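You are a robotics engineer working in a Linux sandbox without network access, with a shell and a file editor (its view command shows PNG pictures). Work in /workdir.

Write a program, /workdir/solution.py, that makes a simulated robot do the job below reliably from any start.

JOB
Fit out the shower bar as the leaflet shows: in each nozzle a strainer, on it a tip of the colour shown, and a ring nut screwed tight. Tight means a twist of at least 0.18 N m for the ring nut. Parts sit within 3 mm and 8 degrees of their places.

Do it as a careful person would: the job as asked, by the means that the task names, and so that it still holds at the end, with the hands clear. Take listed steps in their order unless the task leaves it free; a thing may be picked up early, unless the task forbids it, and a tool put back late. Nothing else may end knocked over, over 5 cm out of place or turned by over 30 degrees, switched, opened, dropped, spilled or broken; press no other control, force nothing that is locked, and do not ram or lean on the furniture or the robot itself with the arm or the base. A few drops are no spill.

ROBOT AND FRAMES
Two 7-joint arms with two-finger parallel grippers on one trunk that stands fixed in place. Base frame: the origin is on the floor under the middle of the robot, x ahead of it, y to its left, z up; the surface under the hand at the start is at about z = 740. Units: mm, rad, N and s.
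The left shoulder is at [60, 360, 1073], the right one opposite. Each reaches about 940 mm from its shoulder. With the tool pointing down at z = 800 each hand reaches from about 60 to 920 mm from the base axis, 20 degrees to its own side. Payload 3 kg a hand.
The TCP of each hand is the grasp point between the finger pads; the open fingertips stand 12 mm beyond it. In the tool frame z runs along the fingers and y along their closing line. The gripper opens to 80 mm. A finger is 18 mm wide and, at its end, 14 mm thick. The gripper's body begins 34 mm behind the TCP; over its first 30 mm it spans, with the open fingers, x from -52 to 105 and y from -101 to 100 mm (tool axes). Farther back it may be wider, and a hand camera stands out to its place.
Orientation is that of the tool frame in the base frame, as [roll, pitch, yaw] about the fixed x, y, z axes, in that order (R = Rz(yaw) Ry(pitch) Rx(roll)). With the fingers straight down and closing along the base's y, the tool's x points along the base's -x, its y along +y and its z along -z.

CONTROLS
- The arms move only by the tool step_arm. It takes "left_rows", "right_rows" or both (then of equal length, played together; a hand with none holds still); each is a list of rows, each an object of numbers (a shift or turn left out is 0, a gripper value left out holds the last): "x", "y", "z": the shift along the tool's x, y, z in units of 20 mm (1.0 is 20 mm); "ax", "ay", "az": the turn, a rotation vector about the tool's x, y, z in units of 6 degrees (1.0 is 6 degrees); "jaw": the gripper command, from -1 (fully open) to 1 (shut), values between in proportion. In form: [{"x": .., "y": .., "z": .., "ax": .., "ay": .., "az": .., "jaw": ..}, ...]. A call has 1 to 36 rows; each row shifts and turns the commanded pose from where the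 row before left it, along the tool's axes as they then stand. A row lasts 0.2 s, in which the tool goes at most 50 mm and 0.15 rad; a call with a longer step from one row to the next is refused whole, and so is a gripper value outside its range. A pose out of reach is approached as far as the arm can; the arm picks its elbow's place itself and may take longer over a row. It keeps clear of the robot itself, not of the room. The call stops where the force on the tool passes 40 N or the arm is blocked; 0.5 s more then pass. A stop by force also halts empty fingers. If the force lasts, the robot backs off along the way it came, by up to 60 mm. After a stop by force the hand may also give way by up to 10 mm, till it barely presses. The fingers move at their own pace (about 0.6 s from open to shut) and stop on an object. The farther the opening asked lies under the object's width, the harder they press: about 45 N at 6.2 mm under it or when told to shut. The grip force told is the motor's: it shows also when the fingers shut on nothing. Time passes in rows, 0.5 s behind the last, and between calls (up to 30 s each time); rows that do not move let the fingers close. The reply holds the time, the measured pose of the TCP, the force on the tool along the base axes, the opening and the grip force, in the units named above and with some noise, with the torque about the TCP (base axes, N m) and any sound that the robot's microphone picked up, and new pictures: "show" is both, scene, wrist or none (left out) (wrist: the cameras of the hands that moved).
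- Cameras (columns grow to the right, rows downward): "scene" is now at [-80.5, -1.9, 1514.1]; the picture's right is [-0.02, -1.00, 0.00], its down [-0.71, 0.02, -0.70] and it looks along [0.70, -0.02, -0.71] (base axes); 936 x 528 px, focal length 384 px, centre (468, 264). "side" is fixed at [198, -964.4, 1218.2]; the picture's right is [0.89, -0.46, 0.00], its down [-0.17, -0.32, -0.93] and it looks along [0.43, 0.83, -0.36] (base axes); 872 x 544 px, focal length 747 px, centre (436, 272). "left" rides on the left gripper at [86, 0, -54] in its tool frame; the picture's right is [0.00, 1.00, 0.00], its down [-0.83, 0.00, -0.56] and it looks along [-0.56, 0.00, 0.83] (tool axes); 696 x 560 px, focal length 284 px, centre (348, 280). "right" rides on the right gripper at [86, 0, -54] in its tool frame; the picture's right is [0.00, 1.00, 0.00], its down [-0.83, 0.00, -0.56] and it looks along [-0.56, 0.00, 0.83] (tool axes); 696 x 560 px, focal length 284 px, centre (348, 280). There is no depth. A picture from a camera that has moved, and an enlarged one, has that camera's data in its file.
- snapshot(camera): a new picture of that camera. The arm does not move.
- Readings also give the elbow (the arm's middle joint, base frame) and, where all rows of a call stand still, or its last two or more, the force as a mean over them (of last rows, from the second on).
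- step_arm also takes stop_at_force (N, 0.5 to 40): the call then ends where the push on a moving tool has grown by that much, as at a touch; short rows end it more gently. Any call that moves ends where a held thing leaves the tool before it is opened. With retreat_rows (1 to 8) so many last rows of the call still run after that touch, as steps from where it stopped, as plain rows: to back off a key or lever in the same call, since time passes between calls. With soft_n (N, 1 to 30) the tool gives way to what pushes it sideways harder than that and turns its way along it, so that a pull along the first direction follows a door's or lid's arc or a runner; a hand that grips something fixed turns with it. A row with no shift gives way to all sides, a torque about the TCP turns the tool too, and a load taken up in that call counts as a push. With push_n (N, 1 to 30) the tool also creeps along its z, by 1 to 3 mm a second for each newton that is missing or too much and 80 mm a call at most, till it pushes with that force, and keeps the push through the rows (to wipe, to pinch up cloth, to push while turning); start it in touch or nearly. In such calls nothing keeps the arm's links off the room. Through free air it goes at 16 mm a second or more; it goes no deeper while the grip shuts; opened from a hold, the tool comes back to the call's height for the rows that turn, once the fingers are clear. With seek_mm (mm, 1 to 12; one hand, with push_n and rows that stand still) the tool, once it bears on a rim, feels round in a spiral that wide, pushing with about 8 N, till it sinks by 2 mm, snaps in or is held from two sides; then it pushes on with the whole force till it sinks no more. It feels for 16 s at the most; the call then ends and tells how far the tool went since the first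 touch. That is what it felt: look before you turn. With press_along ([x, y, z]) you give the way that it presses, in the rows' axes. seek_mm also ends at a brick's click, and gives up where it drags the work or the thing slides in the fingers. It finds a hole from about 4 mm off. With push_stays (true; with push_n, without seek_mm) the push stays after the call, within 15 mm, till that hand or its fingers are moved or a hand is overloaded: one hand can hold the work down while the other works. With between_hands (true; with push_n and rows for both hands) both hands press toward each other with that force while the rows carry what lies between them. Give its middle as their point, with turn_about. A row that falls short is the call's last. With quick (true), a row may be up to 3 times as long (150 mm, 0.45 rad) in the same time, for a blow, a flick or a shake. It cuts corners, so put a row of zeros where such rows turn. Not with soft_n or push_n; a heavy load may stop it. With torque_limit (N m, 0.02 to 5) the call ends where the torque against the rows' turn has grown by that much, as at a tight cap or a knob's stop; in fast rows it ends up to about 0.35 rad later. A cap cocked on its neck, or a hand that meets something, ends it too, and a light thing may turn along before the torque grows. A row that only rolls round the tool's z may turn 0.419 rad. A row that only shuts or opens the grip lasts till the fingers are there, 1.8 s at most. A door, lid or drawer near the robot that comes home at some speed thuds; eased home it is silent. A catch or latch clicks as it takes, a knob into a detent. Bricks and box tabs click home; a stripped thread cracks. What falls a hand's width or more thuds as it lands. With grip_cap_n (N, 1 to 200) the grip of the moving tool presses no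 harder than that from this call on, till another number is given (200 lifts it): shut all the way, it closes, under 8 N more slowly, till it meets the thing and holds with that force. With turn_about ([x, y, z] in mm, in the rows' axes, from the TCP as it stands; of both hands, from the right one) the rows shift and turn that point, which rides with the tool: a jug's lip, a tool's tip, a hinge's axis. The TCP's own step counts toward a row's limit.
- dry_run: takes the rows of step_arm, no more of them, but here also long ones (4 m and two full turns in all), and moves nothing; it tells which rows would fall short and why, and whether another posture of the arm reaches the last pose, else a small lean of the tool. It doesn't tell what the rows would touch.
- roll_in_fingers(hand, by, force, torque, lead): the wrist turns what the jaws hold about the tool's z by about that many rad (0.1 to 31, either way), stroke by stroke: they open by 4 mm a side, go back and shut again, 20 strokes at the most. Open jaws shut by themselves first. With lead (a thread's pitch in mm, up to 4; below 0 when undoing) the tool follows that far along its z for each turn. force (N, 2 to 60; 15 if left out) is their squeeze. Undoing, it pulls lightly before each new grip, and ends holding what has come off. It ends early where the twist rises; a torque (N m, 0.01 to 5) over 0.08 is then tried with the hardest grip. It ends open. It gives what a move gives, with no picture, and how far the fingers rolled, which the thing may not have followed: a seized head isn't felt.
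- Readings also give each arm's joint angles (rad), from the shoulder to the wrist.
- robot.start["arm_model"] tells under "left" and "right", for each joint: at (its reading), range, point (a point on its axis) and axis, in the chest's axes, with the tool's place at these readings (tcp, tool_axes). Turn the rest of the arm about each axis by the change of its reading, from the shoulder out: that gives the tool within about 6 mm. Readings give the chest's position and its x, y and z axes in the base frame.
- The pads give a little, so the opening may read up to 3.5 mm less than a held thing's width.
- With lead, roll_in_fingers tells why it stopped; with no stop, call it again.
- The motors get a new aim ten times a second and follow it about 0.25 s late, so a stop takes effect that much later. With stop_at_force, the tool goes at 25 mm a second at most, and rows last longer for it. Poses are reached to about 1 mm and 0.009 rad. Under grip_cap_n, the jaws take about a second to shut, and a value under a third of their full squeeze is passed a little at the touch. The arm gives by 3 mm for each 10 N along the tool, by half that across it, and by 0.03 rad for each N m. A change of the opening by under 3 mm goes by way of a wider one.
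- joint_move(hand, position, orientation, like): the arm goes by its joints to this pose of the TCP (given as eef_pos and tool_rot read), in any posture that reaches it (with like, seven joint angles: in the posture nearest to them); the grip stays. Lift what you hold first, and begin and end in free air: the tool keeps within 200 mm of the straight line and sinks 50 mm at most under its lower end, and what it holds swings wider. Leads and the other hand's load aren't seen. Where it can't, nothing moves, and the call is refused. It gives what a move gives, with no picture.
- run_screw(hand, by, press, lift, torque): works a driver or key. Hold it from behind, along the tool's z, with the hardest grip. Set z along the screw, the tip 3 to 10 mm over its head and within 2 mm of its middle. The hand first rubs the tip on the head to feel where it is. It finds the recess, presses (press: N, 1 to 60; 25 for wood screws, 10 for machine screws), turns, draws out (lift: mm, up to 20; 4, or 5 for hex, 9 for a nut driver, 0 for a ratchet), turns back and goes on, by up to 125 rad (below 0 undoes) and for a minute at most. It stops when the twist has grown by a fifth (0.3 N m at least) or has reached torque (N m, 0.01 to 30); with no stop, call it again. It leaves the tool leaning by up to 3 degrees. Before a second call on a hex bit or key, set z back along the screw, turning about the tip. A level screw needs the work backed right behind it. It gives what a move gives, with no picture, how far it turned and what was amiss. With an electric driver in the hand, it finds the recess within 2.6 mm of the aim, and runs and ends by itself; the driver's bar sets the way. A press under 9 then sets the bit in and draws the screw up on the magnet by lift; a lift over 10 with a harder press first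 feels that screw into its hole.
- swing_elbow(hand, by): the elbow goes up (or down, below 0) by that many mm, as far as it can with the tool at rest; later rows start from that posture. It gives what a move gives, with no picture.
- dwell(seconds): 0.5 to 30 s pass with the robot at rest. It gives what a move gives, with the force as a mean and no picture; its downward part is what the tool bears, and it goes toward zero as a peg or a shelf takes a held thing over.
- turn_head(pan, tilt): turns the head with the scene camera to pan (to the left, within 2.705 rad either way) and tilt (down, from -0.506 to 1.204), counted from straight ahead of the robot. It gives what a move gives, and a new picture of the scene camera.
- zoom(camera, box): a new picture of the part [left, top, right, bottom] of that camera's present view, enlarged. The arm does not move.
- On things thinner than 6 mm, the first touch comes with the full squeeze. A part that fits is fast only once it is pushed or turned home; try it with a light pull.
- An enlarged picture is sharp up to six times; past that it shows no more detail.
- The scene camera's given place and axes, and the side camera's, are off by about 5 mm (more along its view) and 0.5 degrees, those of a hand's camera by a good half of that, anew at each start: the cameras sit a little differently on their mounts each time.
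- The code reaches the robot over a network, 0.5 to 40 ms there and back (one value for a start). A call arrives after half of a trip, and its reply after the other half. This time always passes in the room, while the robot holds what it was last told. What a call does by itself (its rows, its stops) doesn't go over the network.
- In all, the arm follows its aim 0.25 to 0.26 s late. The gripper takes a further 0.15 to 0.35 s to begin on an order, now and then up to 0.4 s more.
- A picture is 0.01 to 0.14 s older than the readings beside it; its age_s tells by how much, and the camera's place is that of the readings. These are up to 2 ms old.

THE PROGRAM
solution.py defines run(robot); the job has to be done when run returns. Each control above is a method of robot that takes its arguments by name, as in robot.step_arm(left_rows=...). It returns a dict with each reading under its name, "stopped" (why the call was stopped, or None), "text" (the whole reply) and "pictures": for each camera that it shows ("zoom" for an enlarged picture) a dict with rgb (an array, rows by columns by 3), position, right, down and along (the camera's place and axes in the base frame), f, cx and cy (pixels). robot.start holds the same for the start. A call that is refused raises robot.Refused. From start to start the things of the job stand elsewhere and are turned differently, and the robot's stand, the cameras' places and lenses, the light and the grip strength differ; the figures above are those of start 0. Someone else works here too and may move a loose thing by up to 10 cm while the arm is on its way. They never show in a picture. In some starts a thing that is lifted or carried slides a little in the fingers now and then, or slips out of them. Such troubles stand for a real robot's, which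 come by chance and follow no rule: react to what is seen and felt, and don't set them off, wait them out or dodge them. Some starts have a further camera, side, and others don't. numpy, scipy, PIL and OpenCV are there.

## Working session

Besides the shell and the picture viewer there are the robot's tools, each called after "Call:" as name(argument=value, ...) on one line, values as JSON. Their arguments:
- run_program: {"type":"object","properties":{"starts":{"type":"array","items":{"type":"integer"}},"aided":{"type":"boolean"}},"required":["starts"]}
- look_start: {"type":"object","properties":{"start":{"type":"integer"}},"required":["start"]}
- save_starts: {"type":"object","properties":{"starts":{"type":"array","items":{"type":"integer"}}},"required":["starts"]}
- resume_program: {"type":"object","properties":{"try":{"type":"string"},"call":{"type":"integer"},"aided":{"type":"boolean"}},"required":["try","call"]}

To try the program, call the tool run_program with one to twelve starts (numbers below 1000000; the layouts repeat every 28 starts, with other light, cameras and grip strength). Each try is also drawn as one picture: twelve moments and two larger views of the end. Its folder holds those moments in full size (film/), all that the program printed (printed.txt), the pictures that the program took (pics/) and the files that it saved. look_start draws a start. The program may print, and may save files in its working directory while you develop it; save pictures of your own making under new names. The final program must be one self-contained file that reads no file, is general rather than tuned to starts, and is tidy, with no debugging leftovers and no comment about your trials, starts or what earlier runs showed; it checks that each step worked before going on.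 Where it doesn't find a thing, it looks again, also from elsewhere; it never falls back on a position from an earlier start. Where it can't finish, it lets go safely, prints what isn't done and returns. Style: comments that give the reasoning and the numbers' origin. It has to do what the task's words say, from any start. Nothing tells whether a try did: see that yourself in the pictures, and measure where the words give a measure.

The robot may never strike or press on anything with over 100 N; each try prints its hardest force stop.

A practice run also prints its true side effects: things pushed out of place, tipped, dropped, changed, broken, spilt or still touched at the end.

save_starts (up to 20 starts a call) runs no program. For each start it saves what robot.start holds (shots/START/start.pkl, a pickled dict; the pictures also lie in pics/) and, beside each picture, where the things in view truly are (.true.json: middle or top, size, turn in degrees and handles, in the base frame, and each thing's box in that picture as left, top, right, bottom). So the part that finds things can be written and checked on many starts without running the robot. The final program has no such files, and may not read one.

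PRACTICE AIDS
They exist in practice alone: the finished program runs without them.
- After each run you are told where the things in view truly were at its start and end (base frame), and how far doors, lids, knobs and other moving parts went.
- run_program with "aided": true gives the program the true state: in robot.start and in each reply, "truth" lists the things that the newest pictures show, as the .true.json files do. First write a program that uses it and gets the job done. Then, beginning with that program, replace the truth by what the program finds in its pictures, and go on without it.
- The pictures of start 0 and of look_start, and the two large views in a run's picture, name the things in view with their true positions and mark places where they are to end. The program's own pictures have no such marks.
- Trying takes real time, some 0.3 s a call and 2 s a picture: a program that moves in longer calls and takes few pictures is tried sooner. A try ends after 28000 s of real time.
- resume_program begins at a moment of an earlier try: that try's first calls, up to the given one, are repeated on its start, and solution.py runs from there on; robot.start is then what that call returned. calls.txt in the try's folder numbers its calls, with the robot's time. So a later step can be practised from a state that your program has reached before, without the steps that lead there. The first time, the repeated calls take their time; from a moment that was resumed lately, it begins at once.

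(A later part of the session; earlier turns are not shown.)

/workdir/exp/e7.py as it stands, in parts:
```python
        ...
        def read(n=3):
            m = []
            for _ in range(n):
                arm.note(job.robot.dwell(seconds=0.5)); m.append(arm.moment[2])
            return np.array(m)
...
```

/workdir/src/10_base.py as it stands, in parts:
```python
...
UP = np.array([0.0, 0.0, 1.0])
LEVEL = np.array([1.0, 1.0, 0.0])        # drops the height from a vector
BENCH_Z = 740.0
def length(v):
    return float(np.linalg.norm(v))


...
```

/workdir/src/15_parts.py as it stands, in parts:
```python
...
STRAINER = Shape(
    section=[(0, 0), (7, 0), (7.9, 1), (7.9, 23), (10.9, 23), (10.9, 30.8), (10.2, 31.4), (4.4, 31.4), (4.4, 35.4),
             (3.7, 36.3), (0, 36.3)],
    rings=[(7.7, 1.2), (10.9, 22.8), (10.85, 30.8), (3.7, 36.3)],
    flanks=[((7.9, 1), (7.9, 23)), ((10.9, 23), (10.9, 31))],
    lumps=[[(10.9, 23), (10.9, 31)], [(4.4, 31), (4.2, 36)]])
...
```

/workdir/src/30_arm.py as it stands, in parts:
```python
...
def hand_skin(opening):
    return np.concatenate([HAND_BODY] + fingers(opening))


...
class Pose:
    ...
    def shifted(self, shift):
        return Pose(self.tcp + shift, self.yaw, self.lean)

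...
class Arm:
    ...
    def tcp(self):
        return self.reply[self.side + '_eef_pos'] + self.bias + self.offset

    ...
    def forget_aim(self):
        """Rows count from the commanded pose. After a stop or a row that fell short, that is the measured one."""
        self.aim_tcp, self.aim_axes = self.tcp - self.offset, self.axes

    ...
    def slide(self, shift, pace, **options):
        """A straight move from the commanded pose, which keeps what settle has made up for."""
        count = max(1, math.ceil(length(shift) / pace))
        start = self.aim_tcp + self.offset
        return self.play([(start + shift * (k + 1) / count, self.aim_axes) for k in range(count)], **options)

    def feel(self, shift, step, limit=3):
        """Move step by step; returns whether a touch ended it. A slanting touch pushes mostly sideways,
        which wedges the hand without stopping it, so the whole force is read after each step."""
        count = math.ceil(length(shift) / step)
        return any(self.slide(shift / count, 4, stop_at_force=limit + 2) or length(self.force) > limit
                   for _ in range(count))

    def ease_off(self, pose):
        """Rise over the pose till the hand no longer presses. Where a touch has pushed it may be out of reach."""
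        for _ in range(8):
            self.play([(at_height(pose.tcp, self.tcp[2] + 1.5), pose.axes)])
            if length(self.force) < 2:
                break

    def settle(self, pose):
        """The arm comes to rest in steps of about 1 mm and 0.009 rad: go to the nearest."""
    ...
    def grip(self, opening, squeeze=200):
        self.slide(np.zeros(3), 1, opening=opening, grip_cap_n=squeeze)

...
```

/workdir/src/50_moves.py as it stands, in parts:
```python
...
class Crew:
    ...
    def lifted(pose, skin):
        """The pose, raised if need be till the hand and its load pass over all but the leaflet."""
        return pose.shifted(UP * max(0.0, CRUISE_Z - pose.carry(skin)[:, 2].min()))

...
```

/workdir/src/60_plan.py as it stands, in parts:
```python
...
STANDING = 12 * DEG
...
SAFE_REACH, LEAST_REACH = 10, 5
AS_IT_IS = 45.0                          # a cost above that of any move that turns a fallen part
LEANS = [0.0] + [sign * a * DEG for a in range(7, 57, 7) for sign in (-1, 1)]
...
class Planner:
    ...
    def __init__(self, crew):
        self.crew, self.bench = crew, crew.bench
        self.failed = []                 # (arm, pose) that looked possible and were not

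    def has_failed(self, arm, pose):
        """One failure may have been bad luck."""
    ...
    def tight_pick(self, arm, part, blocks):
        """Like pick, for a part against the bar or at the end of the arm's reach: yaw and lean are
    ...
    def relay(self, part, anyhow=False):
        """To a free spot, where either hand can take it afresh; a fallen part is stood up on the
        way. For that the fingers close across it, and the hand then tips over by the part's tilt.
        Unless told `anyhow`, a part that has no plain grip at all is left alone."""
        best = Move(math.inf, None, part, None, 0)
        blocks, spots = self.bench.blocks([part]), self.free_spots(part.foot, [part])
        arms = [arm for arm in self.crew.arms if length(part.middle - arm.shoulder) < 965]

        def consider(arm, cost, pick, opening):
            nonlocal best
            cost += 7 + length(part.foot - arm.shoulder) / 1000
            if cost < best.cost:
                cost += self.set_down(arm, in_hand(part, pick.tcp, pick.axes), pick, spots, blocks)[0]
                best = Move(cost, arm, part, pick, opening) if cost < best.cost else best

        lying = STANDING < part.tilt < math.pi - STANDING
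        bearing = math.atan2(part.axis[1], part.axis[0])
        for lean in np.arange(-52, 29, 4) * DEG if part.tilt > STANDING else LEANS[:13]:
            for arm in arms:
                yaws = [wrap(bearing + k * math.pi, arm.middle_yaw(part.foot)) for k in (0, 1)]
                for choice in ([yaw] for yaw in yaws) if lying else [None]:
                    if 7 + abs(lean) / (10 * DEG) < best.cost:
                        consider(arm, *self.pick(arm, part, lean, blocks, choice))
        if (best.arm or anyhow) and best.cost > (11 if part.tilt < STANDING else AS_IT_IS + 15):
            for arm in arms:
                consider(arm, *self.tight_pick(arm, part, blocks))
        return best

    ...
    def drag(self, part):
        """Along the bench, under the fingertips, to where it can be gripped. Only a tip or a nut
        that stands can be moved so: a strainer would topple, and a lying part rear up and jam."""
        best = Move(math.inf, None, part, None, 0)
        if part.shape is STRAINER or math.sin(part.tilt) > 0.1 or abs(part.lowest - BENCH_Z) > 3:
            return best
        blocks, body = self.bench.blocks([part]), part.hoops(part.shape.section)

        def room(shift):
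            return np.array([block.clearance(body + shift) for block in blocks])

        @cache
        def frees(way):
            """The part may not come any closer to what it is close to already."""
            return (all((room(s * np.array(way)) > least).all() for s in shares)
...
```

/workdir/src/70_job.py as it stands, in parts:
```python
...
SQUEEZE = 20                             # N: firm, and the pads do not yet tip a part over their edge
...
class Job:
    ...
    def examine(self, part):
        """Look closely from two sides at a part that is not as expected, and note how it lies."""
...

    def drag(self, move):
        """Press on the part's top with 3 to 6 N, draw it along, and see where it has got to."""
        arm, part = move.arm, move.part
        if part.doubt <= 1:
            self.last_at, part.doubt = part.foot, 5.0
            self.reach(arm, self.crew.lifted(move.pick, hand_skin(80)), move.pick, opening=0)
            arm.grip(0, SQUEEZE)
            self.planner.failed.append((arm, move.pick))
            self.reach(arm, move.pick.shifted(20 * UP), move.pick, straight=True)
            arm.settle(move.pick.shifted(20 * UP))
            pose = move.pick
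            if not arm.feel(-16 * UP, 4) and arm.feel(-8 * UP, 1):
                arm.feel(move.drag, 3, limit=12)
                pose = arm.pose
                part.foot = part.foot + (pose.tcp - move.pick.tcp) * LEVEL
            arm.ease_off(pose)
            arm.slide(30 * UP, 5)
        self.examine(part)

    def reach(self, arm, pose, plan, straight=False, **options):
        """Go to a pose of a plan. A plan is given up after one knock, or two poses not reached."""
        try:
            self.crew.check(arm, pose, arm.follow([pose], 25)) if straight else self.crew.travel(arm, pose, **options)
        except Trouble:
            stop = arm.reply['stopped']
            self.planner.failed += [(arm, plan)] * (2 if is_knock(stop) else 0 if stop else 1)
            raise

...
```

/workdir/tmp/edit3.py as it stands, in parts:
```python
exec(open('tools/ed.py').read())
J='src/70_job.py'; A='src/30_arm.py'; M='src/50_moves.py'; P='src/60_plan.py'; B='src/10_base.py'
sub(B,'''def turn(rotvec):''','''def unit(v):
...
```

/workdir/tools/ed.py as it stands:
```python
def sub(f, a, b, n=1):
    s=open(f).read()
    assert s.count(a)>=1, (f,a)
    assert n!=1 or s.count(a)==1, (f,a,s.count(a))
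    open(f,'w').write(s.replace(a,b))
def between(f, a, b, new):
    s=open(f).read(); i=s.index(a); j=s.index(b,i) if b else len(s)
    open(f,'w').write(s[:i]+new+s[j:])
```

```bash
cd /workdir && cp -r src tmp/src_bak11 && cat > tmp/e1.py <<'EOF'
exec(open('tools/ed.py').read())
between('src/70_job.py', '    def drag(self, move):', '    def reach(self, arm', '''    def drag(self, move):
        """Press on the part's top, draw it along, and see where it has got to. It follows the
        fingertips as long as their push is kept up; 5 N are enough. The way is gone in pieces of
        15 mm, and ends where the hand has sunk off the part or has met something."""
        arm, part = move.arm, move.part
        if part.doubt <= 1:
            self.last_at, part.doubt = part.foot, 5.0
            self.planner.dragged.append(part)
            self.reach(arm, self.crew.lifted(move.pick, hand_skin(80)), move.pick, opening=0)
            arm.grip(0, SQUEEZE)
            self.planner.failed.append((arm, move.pick))
            self.reach(arm, move.pick.shifted(20 * UP), move.pick, straight=True)
            arm.settle(move.pick.shifted(20 * UP))
            pose, pieces = move.pick, math.ceil(length(move.drag) / 15)
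            for _ in range(pieces) if not arm.feel(-16 * UP, 4) and arm.feel(-11 * UP, 1) else ():
                if abs(arm.tcp[2] - move.pick.tcp[2]) > 3 or length(arm.force * LEVEL) > 8:
                    break
                arm.slide(move.drag / pieces, 3, push_n=5, press_along=(-UP @ arm.axes).round(4).tolist())
                arm.forget_aim()
                pose = arm.pose
            part.foot = part.foot + (pose.tcp - move.pick.tcp) * LEVEL
            arm.ease_off(pose)
            arm.slide(30 * UP, 5)
        self.examine(part)

''')
sub('src/60_plan.py', '''        self.failed = []                 # (arm, pose) that looked possible and were not
''', '''        self.failed = []                 # (arm, pose) that looked possible and were not
        self.dragged = []                # a part for each drag; after four, something else is tried
''')
sub('src/60_plan.py', '''        if part.shape is STRAINER or math.sin(part.tilt) > 0.1 or abs(part.lowest - BENCH_Z) > 3:
            return best
''', '''        if (part.shape is STRAINER or math.sin(part.tilt) > 0.1 or abs(part.lowest - BENCH_Z) > 3
                or self.dragged.count(part) >= 4):
            return best
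''')
sub('src/60_plan.py', '''        Unless told `anyhow`, a part that has no plain grip at all is left alone."""''',
 '''        Unless told `anyhow`, a part that has only a poor grip is left alone."""''')
sub('src/60_plan.py', '''        if (best.arm or anyhow) and best.cost > (11 if part.tilt < STANDING else AS_IT_IS + 15):
            for arm in arms:
                consider(arm, *self.tight_pick(arm, part, blocks))
''', '''        for arm in arms if best.cost > (11 if part.tilt < STANDING else AS_IT_IS + 15) else ():
            cost, pick, opening = self.tight_pick(arm, part, blocks)
            if cost < FAIR_GRIP or best.arm or anyhow:
                consider(arm, cost, pick, opening)
''')
sub('src/60_plan.py', '''AS_IT_IS = 45.0 ''', '''FAIR_GRIP = 9.0                          # the cost of a grip with gaps of about 2.5 mm and a little lean
AS_IT_IS = 45.0 ''')
EOF
python3 tmp/e1.py && cat tools/ed.py && sed -n 1,60p src/15_parts.py && grep -n "FAIR_GRIP\|AS_IT_IS =" src/*.py && timeout 500 python3 tmp/t12.py
```

```text
def sub(f, a, b, n=1):
    s=open(f).read()
    assert s.count(a)>=1, (f,a)
    assert n!=1 or s.count(a)==1, (f,a,s.count(a))
    open(f,'w').write(s.replace(a,b))
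def between(f, a, b, new):
    s=open(f).read(); i=s.index(a); j=s.index(b,i) if b else len(s)
    open(f,'w').write(s[:i]+new+s[j:])


# ---------------------------------------------------------------------------------------------
# The things of the job. Sizes were measured in enlarged hand camera pictures from several sides.
# ---------------------------------------------------------------------------------------------

class Shape:
    """A turned part, given by (radius, height over its foot) pairs.

    section goes round the cut face, rings are the edges that show crisply, flanks are the walls
    whose outline shows (the pads hold it by the last), and lumps are the convex pieces that carry
    the part's colour.
    """

    CELL = 0.1

    def __init__(self, section, rings, flanks=(), lumps=()):
        self.rings, self.flanks, self.lumps = rings, flanks, lumps
        self.section = np.array(section, float)
        self.radius, self.height = self.section.max(0)
        # The cut face as a picture, mirrored about the axis and a shade thin, so that the
        # part's own skin does not count as hiding an edge.
        solid = np.zeros((600, 600), np.uint8)
        for side in (-1, 1):
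            cv2.fillPoly(solid, [self._cells(self.section * [side, 1])], 1)
        self._solid = cv2.erode(solid, np.ones((5, 5), np.uint8))

    def _cells(self, pairs):
        return np.clip(np.round(pairs / self.CELL) + [300, 100], 0, 599).astype(np.int32)

    def edges(self, eye, above):
        """Points and tangents of the edges seen from the eye, all in the part's own frame."""
        points, tangents = [], []
        for r, z in self.rings:
            a = np.linspace(0, 2 * math.pi, int(5 * r) + 8, endpoint=False)
            points.append(np.stack([r * np.cos(a), r * np.sin(a), np.full_like(a, z)], 1))
            tangents.append(np.stack([-np.sin(a), np.cos(a), 0 * a], 1))
        for (r0, z0), (r1, z1) in self.flanks:
            cosine = (r0 + (r1 - r0) / (z1 - z0) * (eye[2] - z0)) / (length(eye[:2]) + 1e-6)
            for side in (-1, 1) if abs(cosine) < 1 else ():
                out = heading(math.atan2(eye[1], eye[0]) + side * math.acos(cosine))
                line = np.linspace(r0 * out + z0 * UP, r1 * out + z1 * UP, int(z1 - z0))[1:-1]
                points.append(line)
                tangents.append(np.tile((r1 - r0) / (z1 - z0) * out + UP, (len(line), 1)))
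        points, tangents = np.concatenate(points), np.concatenate(tangents)
        rays = (eye - points) / np.linalg.norm(eye - points, axis=1, keepdims=True)
        walk = points[:, None] + rays[:, None] * np.geomspace(0.6, 45, 24)[:, None]
        cells = self._cells(np.stack([np.hypot(walk[..., 0], walk[..., 1]), walk[..., 2]], -1))
        seen = ~self._solid[cells[..., 1], cells[..., 0]].any(1) & (points[:, 2] >= above)
        return points[seen], tangents[seen]


NOZZLE = Shape(section=[(9.52, -9), (13, -9), (13, -1.1), (11.92, 0), (9.52, 0)],
               rings=[(9.52, 0), (11.92, 0)])
STRAINER = Shape(
    section=[(0, 0), (7, 0), (7.9, 1), (7.9, 23), (10.9, 23), (10.9, 30.8), (10.2, 31.4), (4.4, 31.4), (4.4, 35.4),
             (3.7, 36.3), (0, 36.3)],
    rings=[(7.7, 1.2), (10.9, 22.8), (10.85, 30.8), (3.7, 36.3)],
    flanks=[((7.9, 1), (7.9, 23)), ((10.9, 23), (10.9, 31))],
    lumps=[[(10.9, 23), (10.9, 31)], [(4.4, 31), (4.2, 36)]])
src/60_plan.py:22:FAIR_GRIP = 9.0                          # the cost of a grip with gaps of about 2.5 mm and a little lean
src/60_plan.py:23:AS_IT_IS = 45.0                          # a cost above that of any move that turns a fallen part
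src/60_plan.py:279:            if cost < FAIR_GRIP or best.arm or anyhow:
red 803 1 :: DRAG [ 31. 116.] [813.2  11.  775.9] y0 l14 gap4.0 reach10.4 c9 l[[834.1 116.9 760. ] y-15 l7 gap7.6 reach10.3 hold8.1 c10] 11s
yellow 940 -169 :: NONE 6s
yellow 905 -187 :: r[[ 903.5 -187.5  760.4] y20 l27 gap9.0 reach9.9 hold8.1 c14] 2s
yellow 793 58 :: DRAG [23. 87.] [805.7  58.  774.6] y0 l4 gap4.7 reach7.4 c6 l[[816.3 144.9 760. ] y-8 l-0 gap9.4 reach12.7 hold8.0 c8] 13s
yellow 793 30 :: DRAG [ 31. 116.] [804.9  30.  775.1] y0 l7 gap2.0 reach7.3 c11 l[[823.3 146.1 760. ] y-12 l1 gap9.0 reach9.9 hold8.0 c8] 16s
yellow 793 0 :: NONE 15s
yellow 800 0 :: DRAG [  31. -116.] [810.2   0.  775.9] y0 l14 gap2.2 reach8.2 c11 r[[ 831.1 -115.9  760. ] y0 l7 gap7.6 reach11.8 hold8.1 c10] 12s
yellow 810 0 :: DRAG [ 8. 29.] [815.8  10.  775.9] y0 l14 gap7.5 reach7.7 c6 l[[821.7  29.  761.5] y-0 l15 gap8.1 reach9.5 hold7.8 c11] 12s
yellow 830 0 :: l[[832.2  -0.  762.7] y-0 l25 gap7.2 reach8.9 hold7.3 c14] 5s
black 806 58 :: l[[812.5  58.  764.2] y-0 l7 gap7.0 reach9.3 hold8.1 c11] 4s
black 802 0 :: DRAG [ 15. -26.] [810.3  -0.  779.5] y180 l-14 gap4.0 reach8.7 c7 r[[820.2 -26.  765.2] y-0 l14 gap8.0 reach9.7 hold9.4 c11] 9s
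black 820 0 :: l[[823.6  -0.  767.4] y-0 l20 gap6.5 reach9.1 hold7.7 c14] 4s
green 797 0 :: r[[802.    0.3 779.3] y3 l11 gap2.3 reach9.1 hold2.9 c25] 7s
green 793 30 :: l[[796.3  30.  777.3] y-0 l5 gap2.4 reach9.6 hold4.0 c20] 8s
```

```bash
cd /workdir && cat src/*.py > tmp/final.py && python3 -m pyflakes tmp/final.py 2>/dev/null; awk 'length>120' tmp/final.py | head; cat src/*.py exp/dev.py > solution.py && python3 -c "import ast;ast.parse(open('solution.py').read())"
```

```text
(no output)
```

Call:
run_program(starts=[23,210,219,220,212,215,200,203])

```text
start 23: the program ran to its end; ended at 1394 s after 994 calls; force stops 0; side effects: none; picture: runs/048_start23/film.png
truly, at the start (base frame, mm): nozzle strainer middle [570.0, 164.0, 758.0], turned 85.0 degrees; nozzle tip middle [803.0, 1.0, 751.0], turned -143.0 degrees; nozzle strainer middle [682.0, 8.0, 758.0], turned -116.0 degrees; nozzle tip middle [841.0, 251.0, 751.0], turned 94.0 degrees; nozzle strainer middle [742.0, -18.0, 758.0], turned -91.0 degrees; nozzle tip middle [585.0, 15.0, 751.0], turned 9.0 degrees; nozzle strainer middle [584.0, 239.0, 758.0], turned -31.0 degrees; nozzle tip middle [678.0, -76.0, 751.0], turned -161.0 degrees; nozzle strainer middle [812.0, -164.0, 758.0], turned -109.0 degrees; nozzle tip middle [697.0, -203.0, 751.0], turned -131.0 degrees; ring nut middle [635.0, -190.0, 753.0], turned -141.0 degrees; ring nut middle [621.0, -381.0, 753.0], turned -120.0 degrees; ring nut middle [552.0, -98.0, 753.0], turned 177.0 degrees; ring nut middle [696.0, -428.0, 753.0], turned -139.0 degrees; ring nut middle [666.0, -270.0, 753.0], turned -73.0 degrees; strainer holder middle [660.0, 165.0, 747.0], turned -90.0 degrees
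truly, at the end (base frame, mm): nozzle strainer middle [770.0, 0.0, 804.0], turned 68.0 degrees; nozzle tip middle [770.0, 70.0, 828.0], turned -161.0 degrees; nozzle strainer middle [770.0, -140.0, 804.0], turned -133.0 degrees; nozzle tip middle [770.0, 0.0, 828.0], turned 69.0 degrees; nozzle strainer middle [770.0, -70.0, 804.0], turned -121.0 degrees; nozzle tip middle [769.0, -70.0, 828.0], turned -10.0 degrees; nozzle strainer middle [770.0, 70.0, 804.0], turned -33.0 degrees; nozzle tip middle [771.0, -140.0, 828.0], turned 179.0 degrees; nozzle strainer middle [770.0, -209.0, 804.0], turned -97.0 degrees; nozzle tip middle [770.0, -209.0, 828.0], turned -121.0 degrees; ring nut middle [770.0, 0.0, 812.0], turned -146.0 degrees; ring nut middle [770.0, -210.0, 812.0], turned -125.0 degrees; ring nut middle [770.0, 70.0, 812.0], turned -173.0 degrees; ring nut middle [770.0, -140.0, 812.0], turned -167.0 degrees; ring nut middle [770.0, -70.0, 812.0], turned -93.0 degrees; strainer holder middle [660.0, 165.0, 747.0], turned -90.0 degrees
580 stopped in row 12 (right hand): the held thing left the tool; the commanded pose is now the measured one
1394 The shower bar is fitted out.

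start 210: the program ran to its end; ended at 1437 s after 992 calls; force stops 0; side effects: none; picture: runs/048_start210/film.png
truly, at the start (base frame, mm): nozzle strainer middle [544.0, 182.0, 758.0], turned 144.0 degrees; nozzle tip middle [727.0, 114.0, 751.0], turned -11.0 degrees; nozzle strainer middle [598.0, 158.0, 758.0], turned -118.0 degrees; nozzle tip middle [799.0, 257.0, 751.0], turned 18.0 degrees; nozzle strainer middle [586.0, 252.0, 758.0], turned -23.0 degrees; nozzle tip middle [823.0, -185.0, 751.0], turned 47.0 degrees; nozzle strainer middle [700.0, 432.0, 758.0], turned 24.0 degrees; nozzle strainer middle [803.0, 312.0, 758.0], turned -75.0 degrees; nozzle tip middle [679.0, -112.0, 751.0], turned -48.0 degrees; ring nut middle [762.0, -233.0, 753.0], turned 107.0 degrees; ring nut middle [647.0, 13.0, 753.0], turned 49.0 degrees; ring nut middle [621.0, -262.0, 753.0], turned 137.0 degrees; ring nut middle [552.0, -248.0, 753.0], turned -10.0 degrees; ring nut middle [731.0, 30.0, 753.0], turned -34.0 degrees; strainer holder middle [660.0, 265.0, 747.0], turned -90.0 degrees
truly, at the end (base frame, mm): nozzle strainer middle [770.0, -39.0, 804.0], turned 127.0 degrees; nozzle tip middle [769.0, 171.0, 828.0], turned -11.0 degrees; nozzle strainer middle [770.0, -110.0, 804.0], turned -150.0 degrees; nozzle tip middle [771.0, 100.0, 828.0], turned -33.0 degrees; nozzle strainer middle [770.0, 30.0, 804.0], turned -38.0 degrees; nozzle tip middle [770.0, 30.0, 828.0], turned 99.0 degrees; nozzle strainer middle [769.0, 170.0, 804.0], turned 10.0 degrees; nozzle tip middle [770.0, -39.0, 828.0], turned 167.0 degrees; nozzle strainer middle [770.0, 100.0, 804.0], turned -91.0 degrees; nozzle tip middle [770.0, -110.0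, 828.0], turned -51.0 degrees; ring nut middle [770.0, 30.0, 812.0], turned 73.0 degrees; ring nut middle [770.0, 100.0, 812.0], turned 60.0 degrees; ring nut middle [770.0, -110.0, 812.0], turned 117.0 degrees; ring nut middle [770.0, -40.0, 812.0], turned -15.0 degrees; ring nut middle [770.0, 170.0, 812.0], turned 68.0 degrees; strainer holder middle [660.0, 265.0, 747.0], turned -90.0 degrees
1437 The shower bar is fitted out.

start 219: the program ran to its end; ended at 1553 s after 1053 calls; force stops 0; side effects: none; picture: runs/048_start219/film.png
truly, at the start (base frame, mm): nozzle strainer middle [570.0, 164.0, 758.0], turned 85.0 degrees; nozzle tip middle [803.0, 1.0, 751.0], turned -143.0 degrees; nozzle strainer middle [682.0, 8.0, 758.0], turned -116.0 degrees; nozzle tip middle [841.0, 251.0, 751.0], turned 94.0 degrees; nozzle strainer middle [742.0, -18.0, 758.0], turned -91.0 degrees; nozzle tip middle [585.0, 15.0, 751.0], turned 9.0 degrees; nozzle strainer middle [584.0, 239.0, 758.0], turned -31.0 degrees; nozzle tip middle [678.0, -76.0, 751.0], turned -161.0 degrees; nozzle strainer middle [812.0, -164.0, 758.0], turned -109.0 degrees; nozzle tip middle [697.0, -203.0, 751.0], turned -131.0 degrees; ring nut middle [635.0, -190.0, 753.0], turned -141.0 degrees; ring nut middle [621.0, -381.0, 753.0], turned -120.0 degrees; ring nut middle [552.0, -98.0, 753.0], turned 177.0 degrees; ring nut middle [696.0, -428.0, 753.0], turned -139.0 degrees; ring nut middle [666.0, -270.0, 753.0], turned -73.0 degrees; strainer holder middle [660.0, 165.0, 747.0], turned -90.0 degrees
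truly, at the end (base frame, mm): nozzle strainer middle [770.0, 0.0, 804.0], turned -175.0 degrees; nozzle tip middle [770.0, 70.0, 828.0], turned -30.0 degrees; nozzle strainer middle [771.0, -139.0, 804.0], turned -133.0 degrees; nozzle tip middle [770.0, 0.0, 828.0], turned 70.0 degrees; nozzle strainer middle [770.0, -69.0, 804.0], turned -123.0 degrees; nozzle tip middle [770.0, -69.0, 828.0], turned -12.0 degrees; nozzle strainer middle [770.0, 70.0, 804.0], turned -36.0 degrees; nozzle tip middle [771.0, -139.0, 828.0], turned -178.0 degrees; nozzle strainer middle [770.0, -209.0, 804.0], turned -99.0 degrees; nozzle tip middle [770.0, -210.0, 828.0], turned -122.0 degrees; ring nut middle [770.0, 0.0, 812.0], turned -142.0 degrees; ring nut middle [770.0, -140.0, 812.0], turned -124.0 degrees; ring nut middle [770.0, -70.0, 812.0], turned 157.0 degrees; ring nut middle [770.0, -210.0, 812.0], turned -145.0 degrees; ring nut middle [770.0, 70.0, 812.0], turned -27.0 degrees; strainer holder middle [660.0, 165.0, 747.0], turned -90.0 degrees
346 stopped in row 14 (right hand): the held thing left the tool; the commanded pose is now the measured one
1138 stopped in row 11 (right hand): the held thing left the tool; the commanded pose is now the measured one
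1553 The shower bar is fitted out.

start 220: the program ran to its end; ended at 1176 s after 771 calls; force stops 1, the hardest at 40 N; side effects: none; picture: runs/048_start220/film.png
truly, at the start (base frame, mm): nozzle strainer middle [733.0, 134.0, 758.0], turned 125.0 degrees; nozzle tip middle [522.0, 37.0, 751.0], turned 5.0 degrees; nozzle strainer middle [567.0, 57.0, 758.0], turned 118.0 degrees; nozzle tip middle [602.0, 376.0, 751.0], turned 102.0 degrees; nozzle strainer middle [563.0, 131.0, 758.0], turned 48.0 degrees; nozzle tip middle [607.0, 211.0, 751.0], turned -106.0 degrees; nozzle strainer middle [632.0, 83.0, 758.0], turned 55.0 degrees; nozzle tip middle [905.0, -187.0, 751.0], turned 56.0 degrees; nozzle strainer middle [738.0, 287.0, 758.0], turned 62.0 degrees; nozzle tip middle [836.0, -37.0, 751.0], turned 164.0 degrees; ring nut middle [829.0, 59.0, 753.0], turned 49.0 degrees; ring nut middle [718.0, 8.0, 753.0], turned -148.0 degrees; ring nut middle [652.0, -216.0, 753.0], turned 30.0 degrees; ring nut middle [719.0, -243.0, 753.0], turned -167.0 degrees; ring nut middle [606.0, -83.0, 753.0], turned -173.0 degrees; strainer holder middle [660.0, 265.0, 747.0], turned -90.0 degrees
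truly, at the end (base frame, mm): nozzle strainer middle [770.0, 101.0, 804.0], turned 108.0 degrees; nozzle tip middle [770.0, -110.0, 828.0], turned -34.0 degrees; nozzle strainer middle [770.0, -110.0, 804.0], turned 86.0 degrees; nozzle tip middle [771.0, 101.0, 828.0], turned 83.0 degrees; nozzle strainer middle [770.0, 30.0, 804.0], turned 48.0 degrees; nozzle tip middle [770.0, 30.0, 828.0], turned -124.0 degrees; nozzle strainer middle [770.0, -40.0, 804.0], turned 37.0 degrees; nozzle tip middle [770.0, -40.0, 828.0], turned -25.0 degrees; nozzle strainer middle [770.0, 170.0, 804.0], turned 60.0 degrees; nozzle tip middle [770.0, 170.0, 828.0], turned 174.0 degrees; ring nut middle [770.0, 100.0, 812.0], turned 40.0 degrees; ring nut middle [770.0, 170.0, 812.0], turned -24.0 degrees; ring nut middle [770.0, -40.0, 812.0], turned 40.0 degrees; ring nut middle [770.0, -110.0, 812.0], turned -156.0 degrees; ring nut middle [770.0, 30.0, 812.0], turned -179.0 degrees; strainer holder middle [660.0, 265.0, 747.0], turned -90.0 degrees
132 the red tip is not between the fingers
1176 The shower bar is fitted out.

start 212: the program ran to its end; ended at 1233 s after 882 calls; force stops 0; side effects: none; picture: runs/048_start212/film.png
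truly, at the start (base frame, mm): nozzle strainer middle [587.0, 42.0, 758.0], turned -86.0 degrees; nozzle tip middle [783.0, 130.0, 751.0], turned -91.0 degrees; nozzle strainer middle [787.0, 183.0, 758.0], turned -92.0 degrees; nozzle tip middle [868.0, 142.0, 751.0], turned 166.0 degrees; nozzle strainer middle [621.0, 187.0, 758.0], turned -47.0 degrees; nozzle tip middle [739.0, -547.0, 751.0], turned -139.0 degrees; nozzle strainer middle [695.0, -42.0, 758.0], turned 116.0 degrees; nozzle tip middle [777.0, -235.0, 751.0], turned -76.0 degrees; nozzle strainer middle [620.0, -135.0, 758.0], turned -57.0 degrees; nozzle tip middle [793.0, -172.0, 751.0], turned 9.0 degrees; ring nut middle [619.0, -201.0, 753.0], turned -130.0 degrees; ring nut middle [807.0, -361.0, 753.0], turned -140.0 degrees; ring nut middle [693.0, -183.0, 753.0], turned 78.0 degrees; ring nut middle [902.0, -371.0, 753.0], turned 30.0 degrees; ring nut middle [596.0, -528.0, 753.0], turned -133.0 degrees; strainer holder middle [710.0, 115.0, 747.0], turned -90.0 degrees
truly, at the end (base frame, mm): nozzle strainer middle [821.0, -120.0, 804.0], turned -101.0 degrees; nozzle tip middle [820.0, 20.0, 828.0], turned -108.0 degrees; nozzle strainer middle [821.0, -50.0, 804.0], turned -140.0 degrees; nozzle tip middle [821.0, -50.0, 828.0], turned -166.0 degrees; nozzle strainer middle [821.0, 20.0, 804.0], turned -33.0 degrees; nozzle tip middle [821.0, -120.0, 828.0], turned -112.0 degrees; nozzle strainer middle [819.0, -190.0, 804.0], turned 101.0 degrees; nozzle tip middle [819.0, -190.0, 828.0], turned 67.0 degrees; nozzle strainer middle [820.0, -259.0, 804.0], turned -70.0 degrees; nozzle tip middle [820.0, -259.0, 828.0], turned -29.0 degrees; ring nut middle [820.0, -120.0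, 812.0], turned -136.0 degrees; ring nut middle [820.0, -190.0, 812.0], turned 137.0 degrees; ring nut middle [820.0, -50.0, 812.0], turned 70.0 degrees; ring nut middle [820.0, 20.0, 812.0], turned 91.0 degrees; ring nut middle [820.0, -260.0, 812.0], turned -139.0 degrees; strainer holder middle [710.0, 115.0, 747.0], turned -90.0 degrees
664 the ring nut has slipped out
1233 The shower bar is fitted out.

start 215: the program ran to its end; ended at 1580 s after 1139 calls; force stops 0; side effects: none; picture: runs/048_start215/film.png
truly, at the start (base frame, mm): nozzle strainer middle [515.0, 151.0, 758.0], turned 165.0 degrees; nozzle tip middle [572.0, 3.0, 751.0], turned -75.0 degrees; nozzle strainer middle [790.0, 332.0, 758.0], turned 160.0 degrees; nozzle tip middle [568.0, 99.0, 751.0], turned -103.0 degrees; nozzle strainer middle [662.0, 111.0, 758.0], turned 128.0 degrees; nozzle tip middle [812.0, 24.0, 751.0], turned -39.0 degrees; nozzle strainer middle [585.0, -128.0, 758.0], turned 40.0 degrees; nozzle tip middle [811.0, -67.0, 751.0], turned -170.0 degrees; nozzle strainer middle [593.0, 215.0, 758.0], turned 85.0 degrees; nozzle tip middle [680.0, -115.0, 751.0], turned -134.0 degrees; ring nut middle [711.0, 24.0, 753.0], turned -50.0 degrees; ring nut middle [911.0, -211.0, 753.0], turned 162.0 degrees; ring nut middle [642.0, -30.0, 753.0], turned -60.0 degrees; ring nut middle [683.0, -328.0, 753.0], turned -120.0 degrees; ring nut middle [652.0, -260.0, 753.0], turned 105.0 degrees; strainer holder middle [660.0, 265.0, 747.0], turned -90.0 degrees
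truly, at the end (base frame, mm): nozzle strainer middle [771.0, 30.0, 804.0], turned 159.0 degrees; nozzle tip middle [770.0, 171.0, 828.0], turned -68.0 degrees; nozzle strainer middle [770.0, 170.0, 804.0], turned 141.0 degrees; nozzle tip middle [770.0, 100.0, 828.0], turned -110.0 degrees; nozzle strainer middle [770.0, -40.0, 804.0], turned 105.0 degrees; nozzle tip middle [770.0, 30.0, 828.0], turned -13.0 degrees; nozzle strainer middle [770.0, -110.0, 804.0], turned 18.0 degrees; nozzle tip middle [770.0, -40.0, 828.0], turned 171.0 degrees; nozzle strainer middle [770.0, 100.0, 804.0], turned 82.0 degrees; nozzle tip middle [770.0, -109.0, 828.0], turned -144.0 degrees; ring nut middle [770.0, 30.0, 812.0], turned -84.0 degrees; ring nut middle [770.0, 170.0, 812.0], turned -97.0 degrees; ring nut middle [770.0, 100.0, 812.0], turned -65.0 degrees; ring nut middle [770.0, -110.0, 812.0], turned -81.0 degrees; ring nut middle [770.0, -40.0, 812.0], turned 101.0 degrees; strainer holder middle [660.0, 265.0, 747.0], turned -90.0 degrees
182 the blue tip is not between the fingers
1580 The shower bar is fitted out.

start 200: the program ran to its end; ended at 1368 s after 983 calls; force stops 0; side effects: none; picture: runs/048_start200/film.png
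truly, at the start (base frame, mm): nozzle strainer middle [600.0, 239.0, 758.0], turned -69.0 degrees; nozzle tip middle [542.0, -426.0, 751.0], turned 33.0 degrees; nozzle strainer middle [676.0, -16.0, 758.0], turned 2.0 degrees; nozzle tip middle [756.0, 277.0, 751.0], turned 151.0 degrees; nozzle strainer middle [806.0, 171.0, 758.0], turned 169.0 degrees; nozzle tip middle [546.0, -24.0, 751.0], turned 140.0 degrees; nozzle strainer middle [556.0, 244.0, 758.0], turned -169.0 degrees; nozzle tip middle [736.0, -35.0, 751.0], turned -139.0 degrees; nozzle strainer middle [736.0, -188.0, 758.0], turned 45.0 degrees; nozzle tip middle [520.0, -176.0, 751.0], turned -38.0 degrees; ring nut middle [605.0, 10.0, 753.0], turned 122.0 degrees; ring nut middle [643.0, -281.0, 753.0], turned 36.0 degrees; ring nut middle [947.0, -316.0, 753.0], turned -109.0 degrees; ring nut middle [655.0, -514.0, 753.0], turned 24.0 degrees; ring nut middle [546.0, -248.0, 753.0], turned 180.0 degrees; strainer holder middle [660.0, 165.0, 747.0], turned -90.0 degrees
truly, at the end (base frame, mm): nozzle strainer middle [770.0, 0.0, 804.0], turned -86.0 degrees; nozzle tip middle [771.0, -210.0, 828.0], turned 53.0 degrees; nozzle strainer middle [770.0, -140.0, 804.0], turned -14.0 degrees; nozzle tip middle [769.0, 1.0, 828.0], turned 110.0 degrees; nozzle strainer middle [770.0, -70.0, 804.0], turned 110.0 degrees; nozzle tip middle [771.0, -70.0, 828.0], turned 121.0 degrees; nozzle strainer middle [770.0, 71.0, 804.0], turned -168.0 degrees; nozzle tip middle [770.0, -140.0, 828.0], turned -173.0 degrees; nozzle strainer middle [770.0, -210.0, 804.0], turned 41.0 degrees; nozzle tip middle [770.0, 70.0, 828.0], turned -30.0 degrees; ring nut middle [770.0, 70.0, 812.0], turned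 99.0 degrees; ring nut middle [770.0, -140.0, 812.0], turned 15.0 degrees; ring nut middle [770.0, 0.0, 812.0], turned -151.0 degrees; ring nut middle [770.0, -210.0, 812.0], turned -56.0 degrees; ring nut middle [770.0, -70.0, 812.0], turned 159.0 degrees; strainer holder middle [660.0, 165.0, 747.0], turned -90.0 degrees
643 stopped in row 8 (right hand): the held thing left the tool; the commanded pose is now the measured one
1368 The shower bar is fitted out.

start 203: the program ran to its end; ended at 1379 s after 1017 calls; force stops 0; side effects: none; picture: runs/048_start203/film.png
truly, at the start (base frame, mm): nozzle strainer middle [690.0, 244.0, 758.0], turned -92.0 degrees; nozzle tip middle [546.0, 88.0, 751.0], turned 98.0 degrees; nozzle strainer middle [740.0, 14.0, 758.0], turned 30.0 degrees; nozzle tip middle [736.0, -43.0, 751.0], turned 161.0 degrees; nozzle strainer middle [803.0, 218.0, 758.0], turned 24.0 degrees; nozzle tip middle [537.0, 29.0, 751.0], turned -46.0 degrees; nozzle strainer middle [691.0, 300.0, 758.0], turned -105.0 degrees; nozzle tip middle [537.0, -95.0, 751.0], turned 79.0 degrees; nozzle strainer middle [575.0, 270.0, 758.0], turned -28.0 degrees; nozzle tip middle [546.0, 162.0, 751.0], turned -173.0 degrees; ring nut middle [662.0, -177.0, 753.0], turned -55.0 degrees; ring nut middle [664.0, -45.0, 753.0], turned -146.0 degrees; ring nut middle [608.0, -248.0, 753.0], turned -39.0 degrees; ring nut middle [822.0, -37.0, 753.0], turned -53.0 degrees; ring nut middle [695.0, -115.0, 753.0], turned -162.0 degrees; strainer holder middle [665.0, 117.0, 747.0], turned -96.0 degrees
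truly, at the end (base frame, mm): nozzle strainer middle [770.0, -70.0, 804.0], turned -19.0 degrees; nozzle tip middle [770.0, -209.0, 828.0], turned 63.0 degrees; nozzle strainer middle [770.0, -209.0, 804.0], turned 29.0 degrees; nozzle tip middle [770.0, -1.0, 828.0], turned 172.0 degrees; nozzle strainer middle [770.0, -140.0, 804.0], turned 20.0 degrees; nozzle tip middle [770.0, -70.0, 828.0], turned -83.0 degrees; nozzle strainer middle [770.0, 70.0, 804.0], turned -123.0 degrees; nozzle tip middle [770.0, -140.0, 828.0], turned 51.0 degrees; nozzle strainer middle [770.0, 0.0, 804.0], turned -49.0 degrees; nozzle tip middle [770.0, 70.0, 828.0], turned 172.0 degrees; ring nut middle [770.0, -140.0, 812.0], turned -75.0 degrees; ring nut middle [770.0, 0.0, 812.0], turned -151.0 degrees; ring nut middle [770.0, -210.0, 812.0], turned -57.0 degrees; ring nut middle [770.0, 70.0, 812.0], turned -73.0 degrees; ring nut middle [770.0, -70.0, 812.0], turned -138.0 degrees; strainer holder middle [665.0, 117.0, 747.0], turned -96.0 degrees
141 the strainer is not between the fingers
1379 The shower bar is fitted out.
```

```bash
cd /workdir && grep -n -B28 -A22 "not between" runs/048_start220/log.txt | grep -v "any_pose" | cut -c1-250
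```

```text
86-  89.4  examine black [836.1  54.7 740. ] t0.0
87-  95.0   route r [ 530. -480.  980.] y0 l0 err [ 0.1  0.5 -0.6] q [-0.  -0.1 -0.2  2.4 -0.   0.8 -0.2] elb -5 wall 1100
88- 100.6   route l [780.2  76.7 872.8] y-66 l-7 err [-1.1  0.6 -0.5] q [ 0.2  1.1  0.3  0.9 -0.4  1.3 -0.6] elb 24 wall 460
89- 104.7   route l [780.2  76.7 872.8] y24 l-7 err [ 0.4  0.2 -0. ] q [ 0.3  1.1  0.2  0.9 -0.1  1.3  0.8] elb 11 wall 459
90- 104.7   #52 examine black [831.1  57.9 737.7] t1.5 d [-4.93  3.2  -2.33] s 0.33 
100- 104.7  fetch Move(12.7 right red [836.6 -35.9 740.1] t0.1 pick [831.5 -36.5 760.1] y6 l17 op 30 put None noz None drag None)
101- 116.8   route l [530. 480. 980.] y0 l0 err [-1.2  0.9 -1. ] q [-0.3 -0.1  0.1  2.4  0.   0.8 -0.3] elb 0 wall 344
102- 123.3   route r [831.5 -36.5 866.1] y6 l17 err [ 1.1 -1.  -2. ] q [ 0.4  1.1 -0.   1.  -0.1  0.8  0.4] elb 1 wall 951
103- 125.0   #61 fetch red [831.5 -32.4 740.1] t0.1 d [-5.09  3.48  0.01] s 0.08 
104- 131.1   play 1 {'grip_cap_n': 20} [831.4 -36.2 760.7] y6 l17 err [-1.1  0.2  0.6] w 0.0 g 23.7 F [ 0.1  0.9 -0.2] M [ 0.01 -0.01 -0.03] 
105: 132.3  PRINT the red tip is not between the fingers
106- 132.3  free_hands
107- 132.3  examine red [836.6 -35.9 740.1] t0.1
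108- 136.3   route r [767.4 -64.8 876.1] y-22 l-7 err [-0.2  0.7  0.3] q [ 0.4  1.  -0.   1.   0.1  1.2  0.7] elb 3 wall 964
109- 140.4   route r [767.4 -64.8 876.1] y68 l-7 err [-0.3 -0.5  0.3] q [ 0.3  1.   0.1  1.  -0.2  1.3 -0.7] elb -12 wall 964
110- 140.4   #62 examine red [833.1 -40.4 739.8] t1.2 d [-3.51 -4.49 -0.3 ] s 0.01 
126- 140.4  fetch Move(13.8 right yellow [ 905.4 -185.6  739.6] t0.1 pick [ 903.9 -185.9  760.1] y196 l-27 op 30 put None noz None drag None)
127- 153.3   route r [ 903.9 -185.9  866.8] y196 l-27 err [ 0.5 -0.8  0. ] q [-0.1  1.2  0.5  1.  -0.6  0.6 -3. ] elb -49 wall 1067
```

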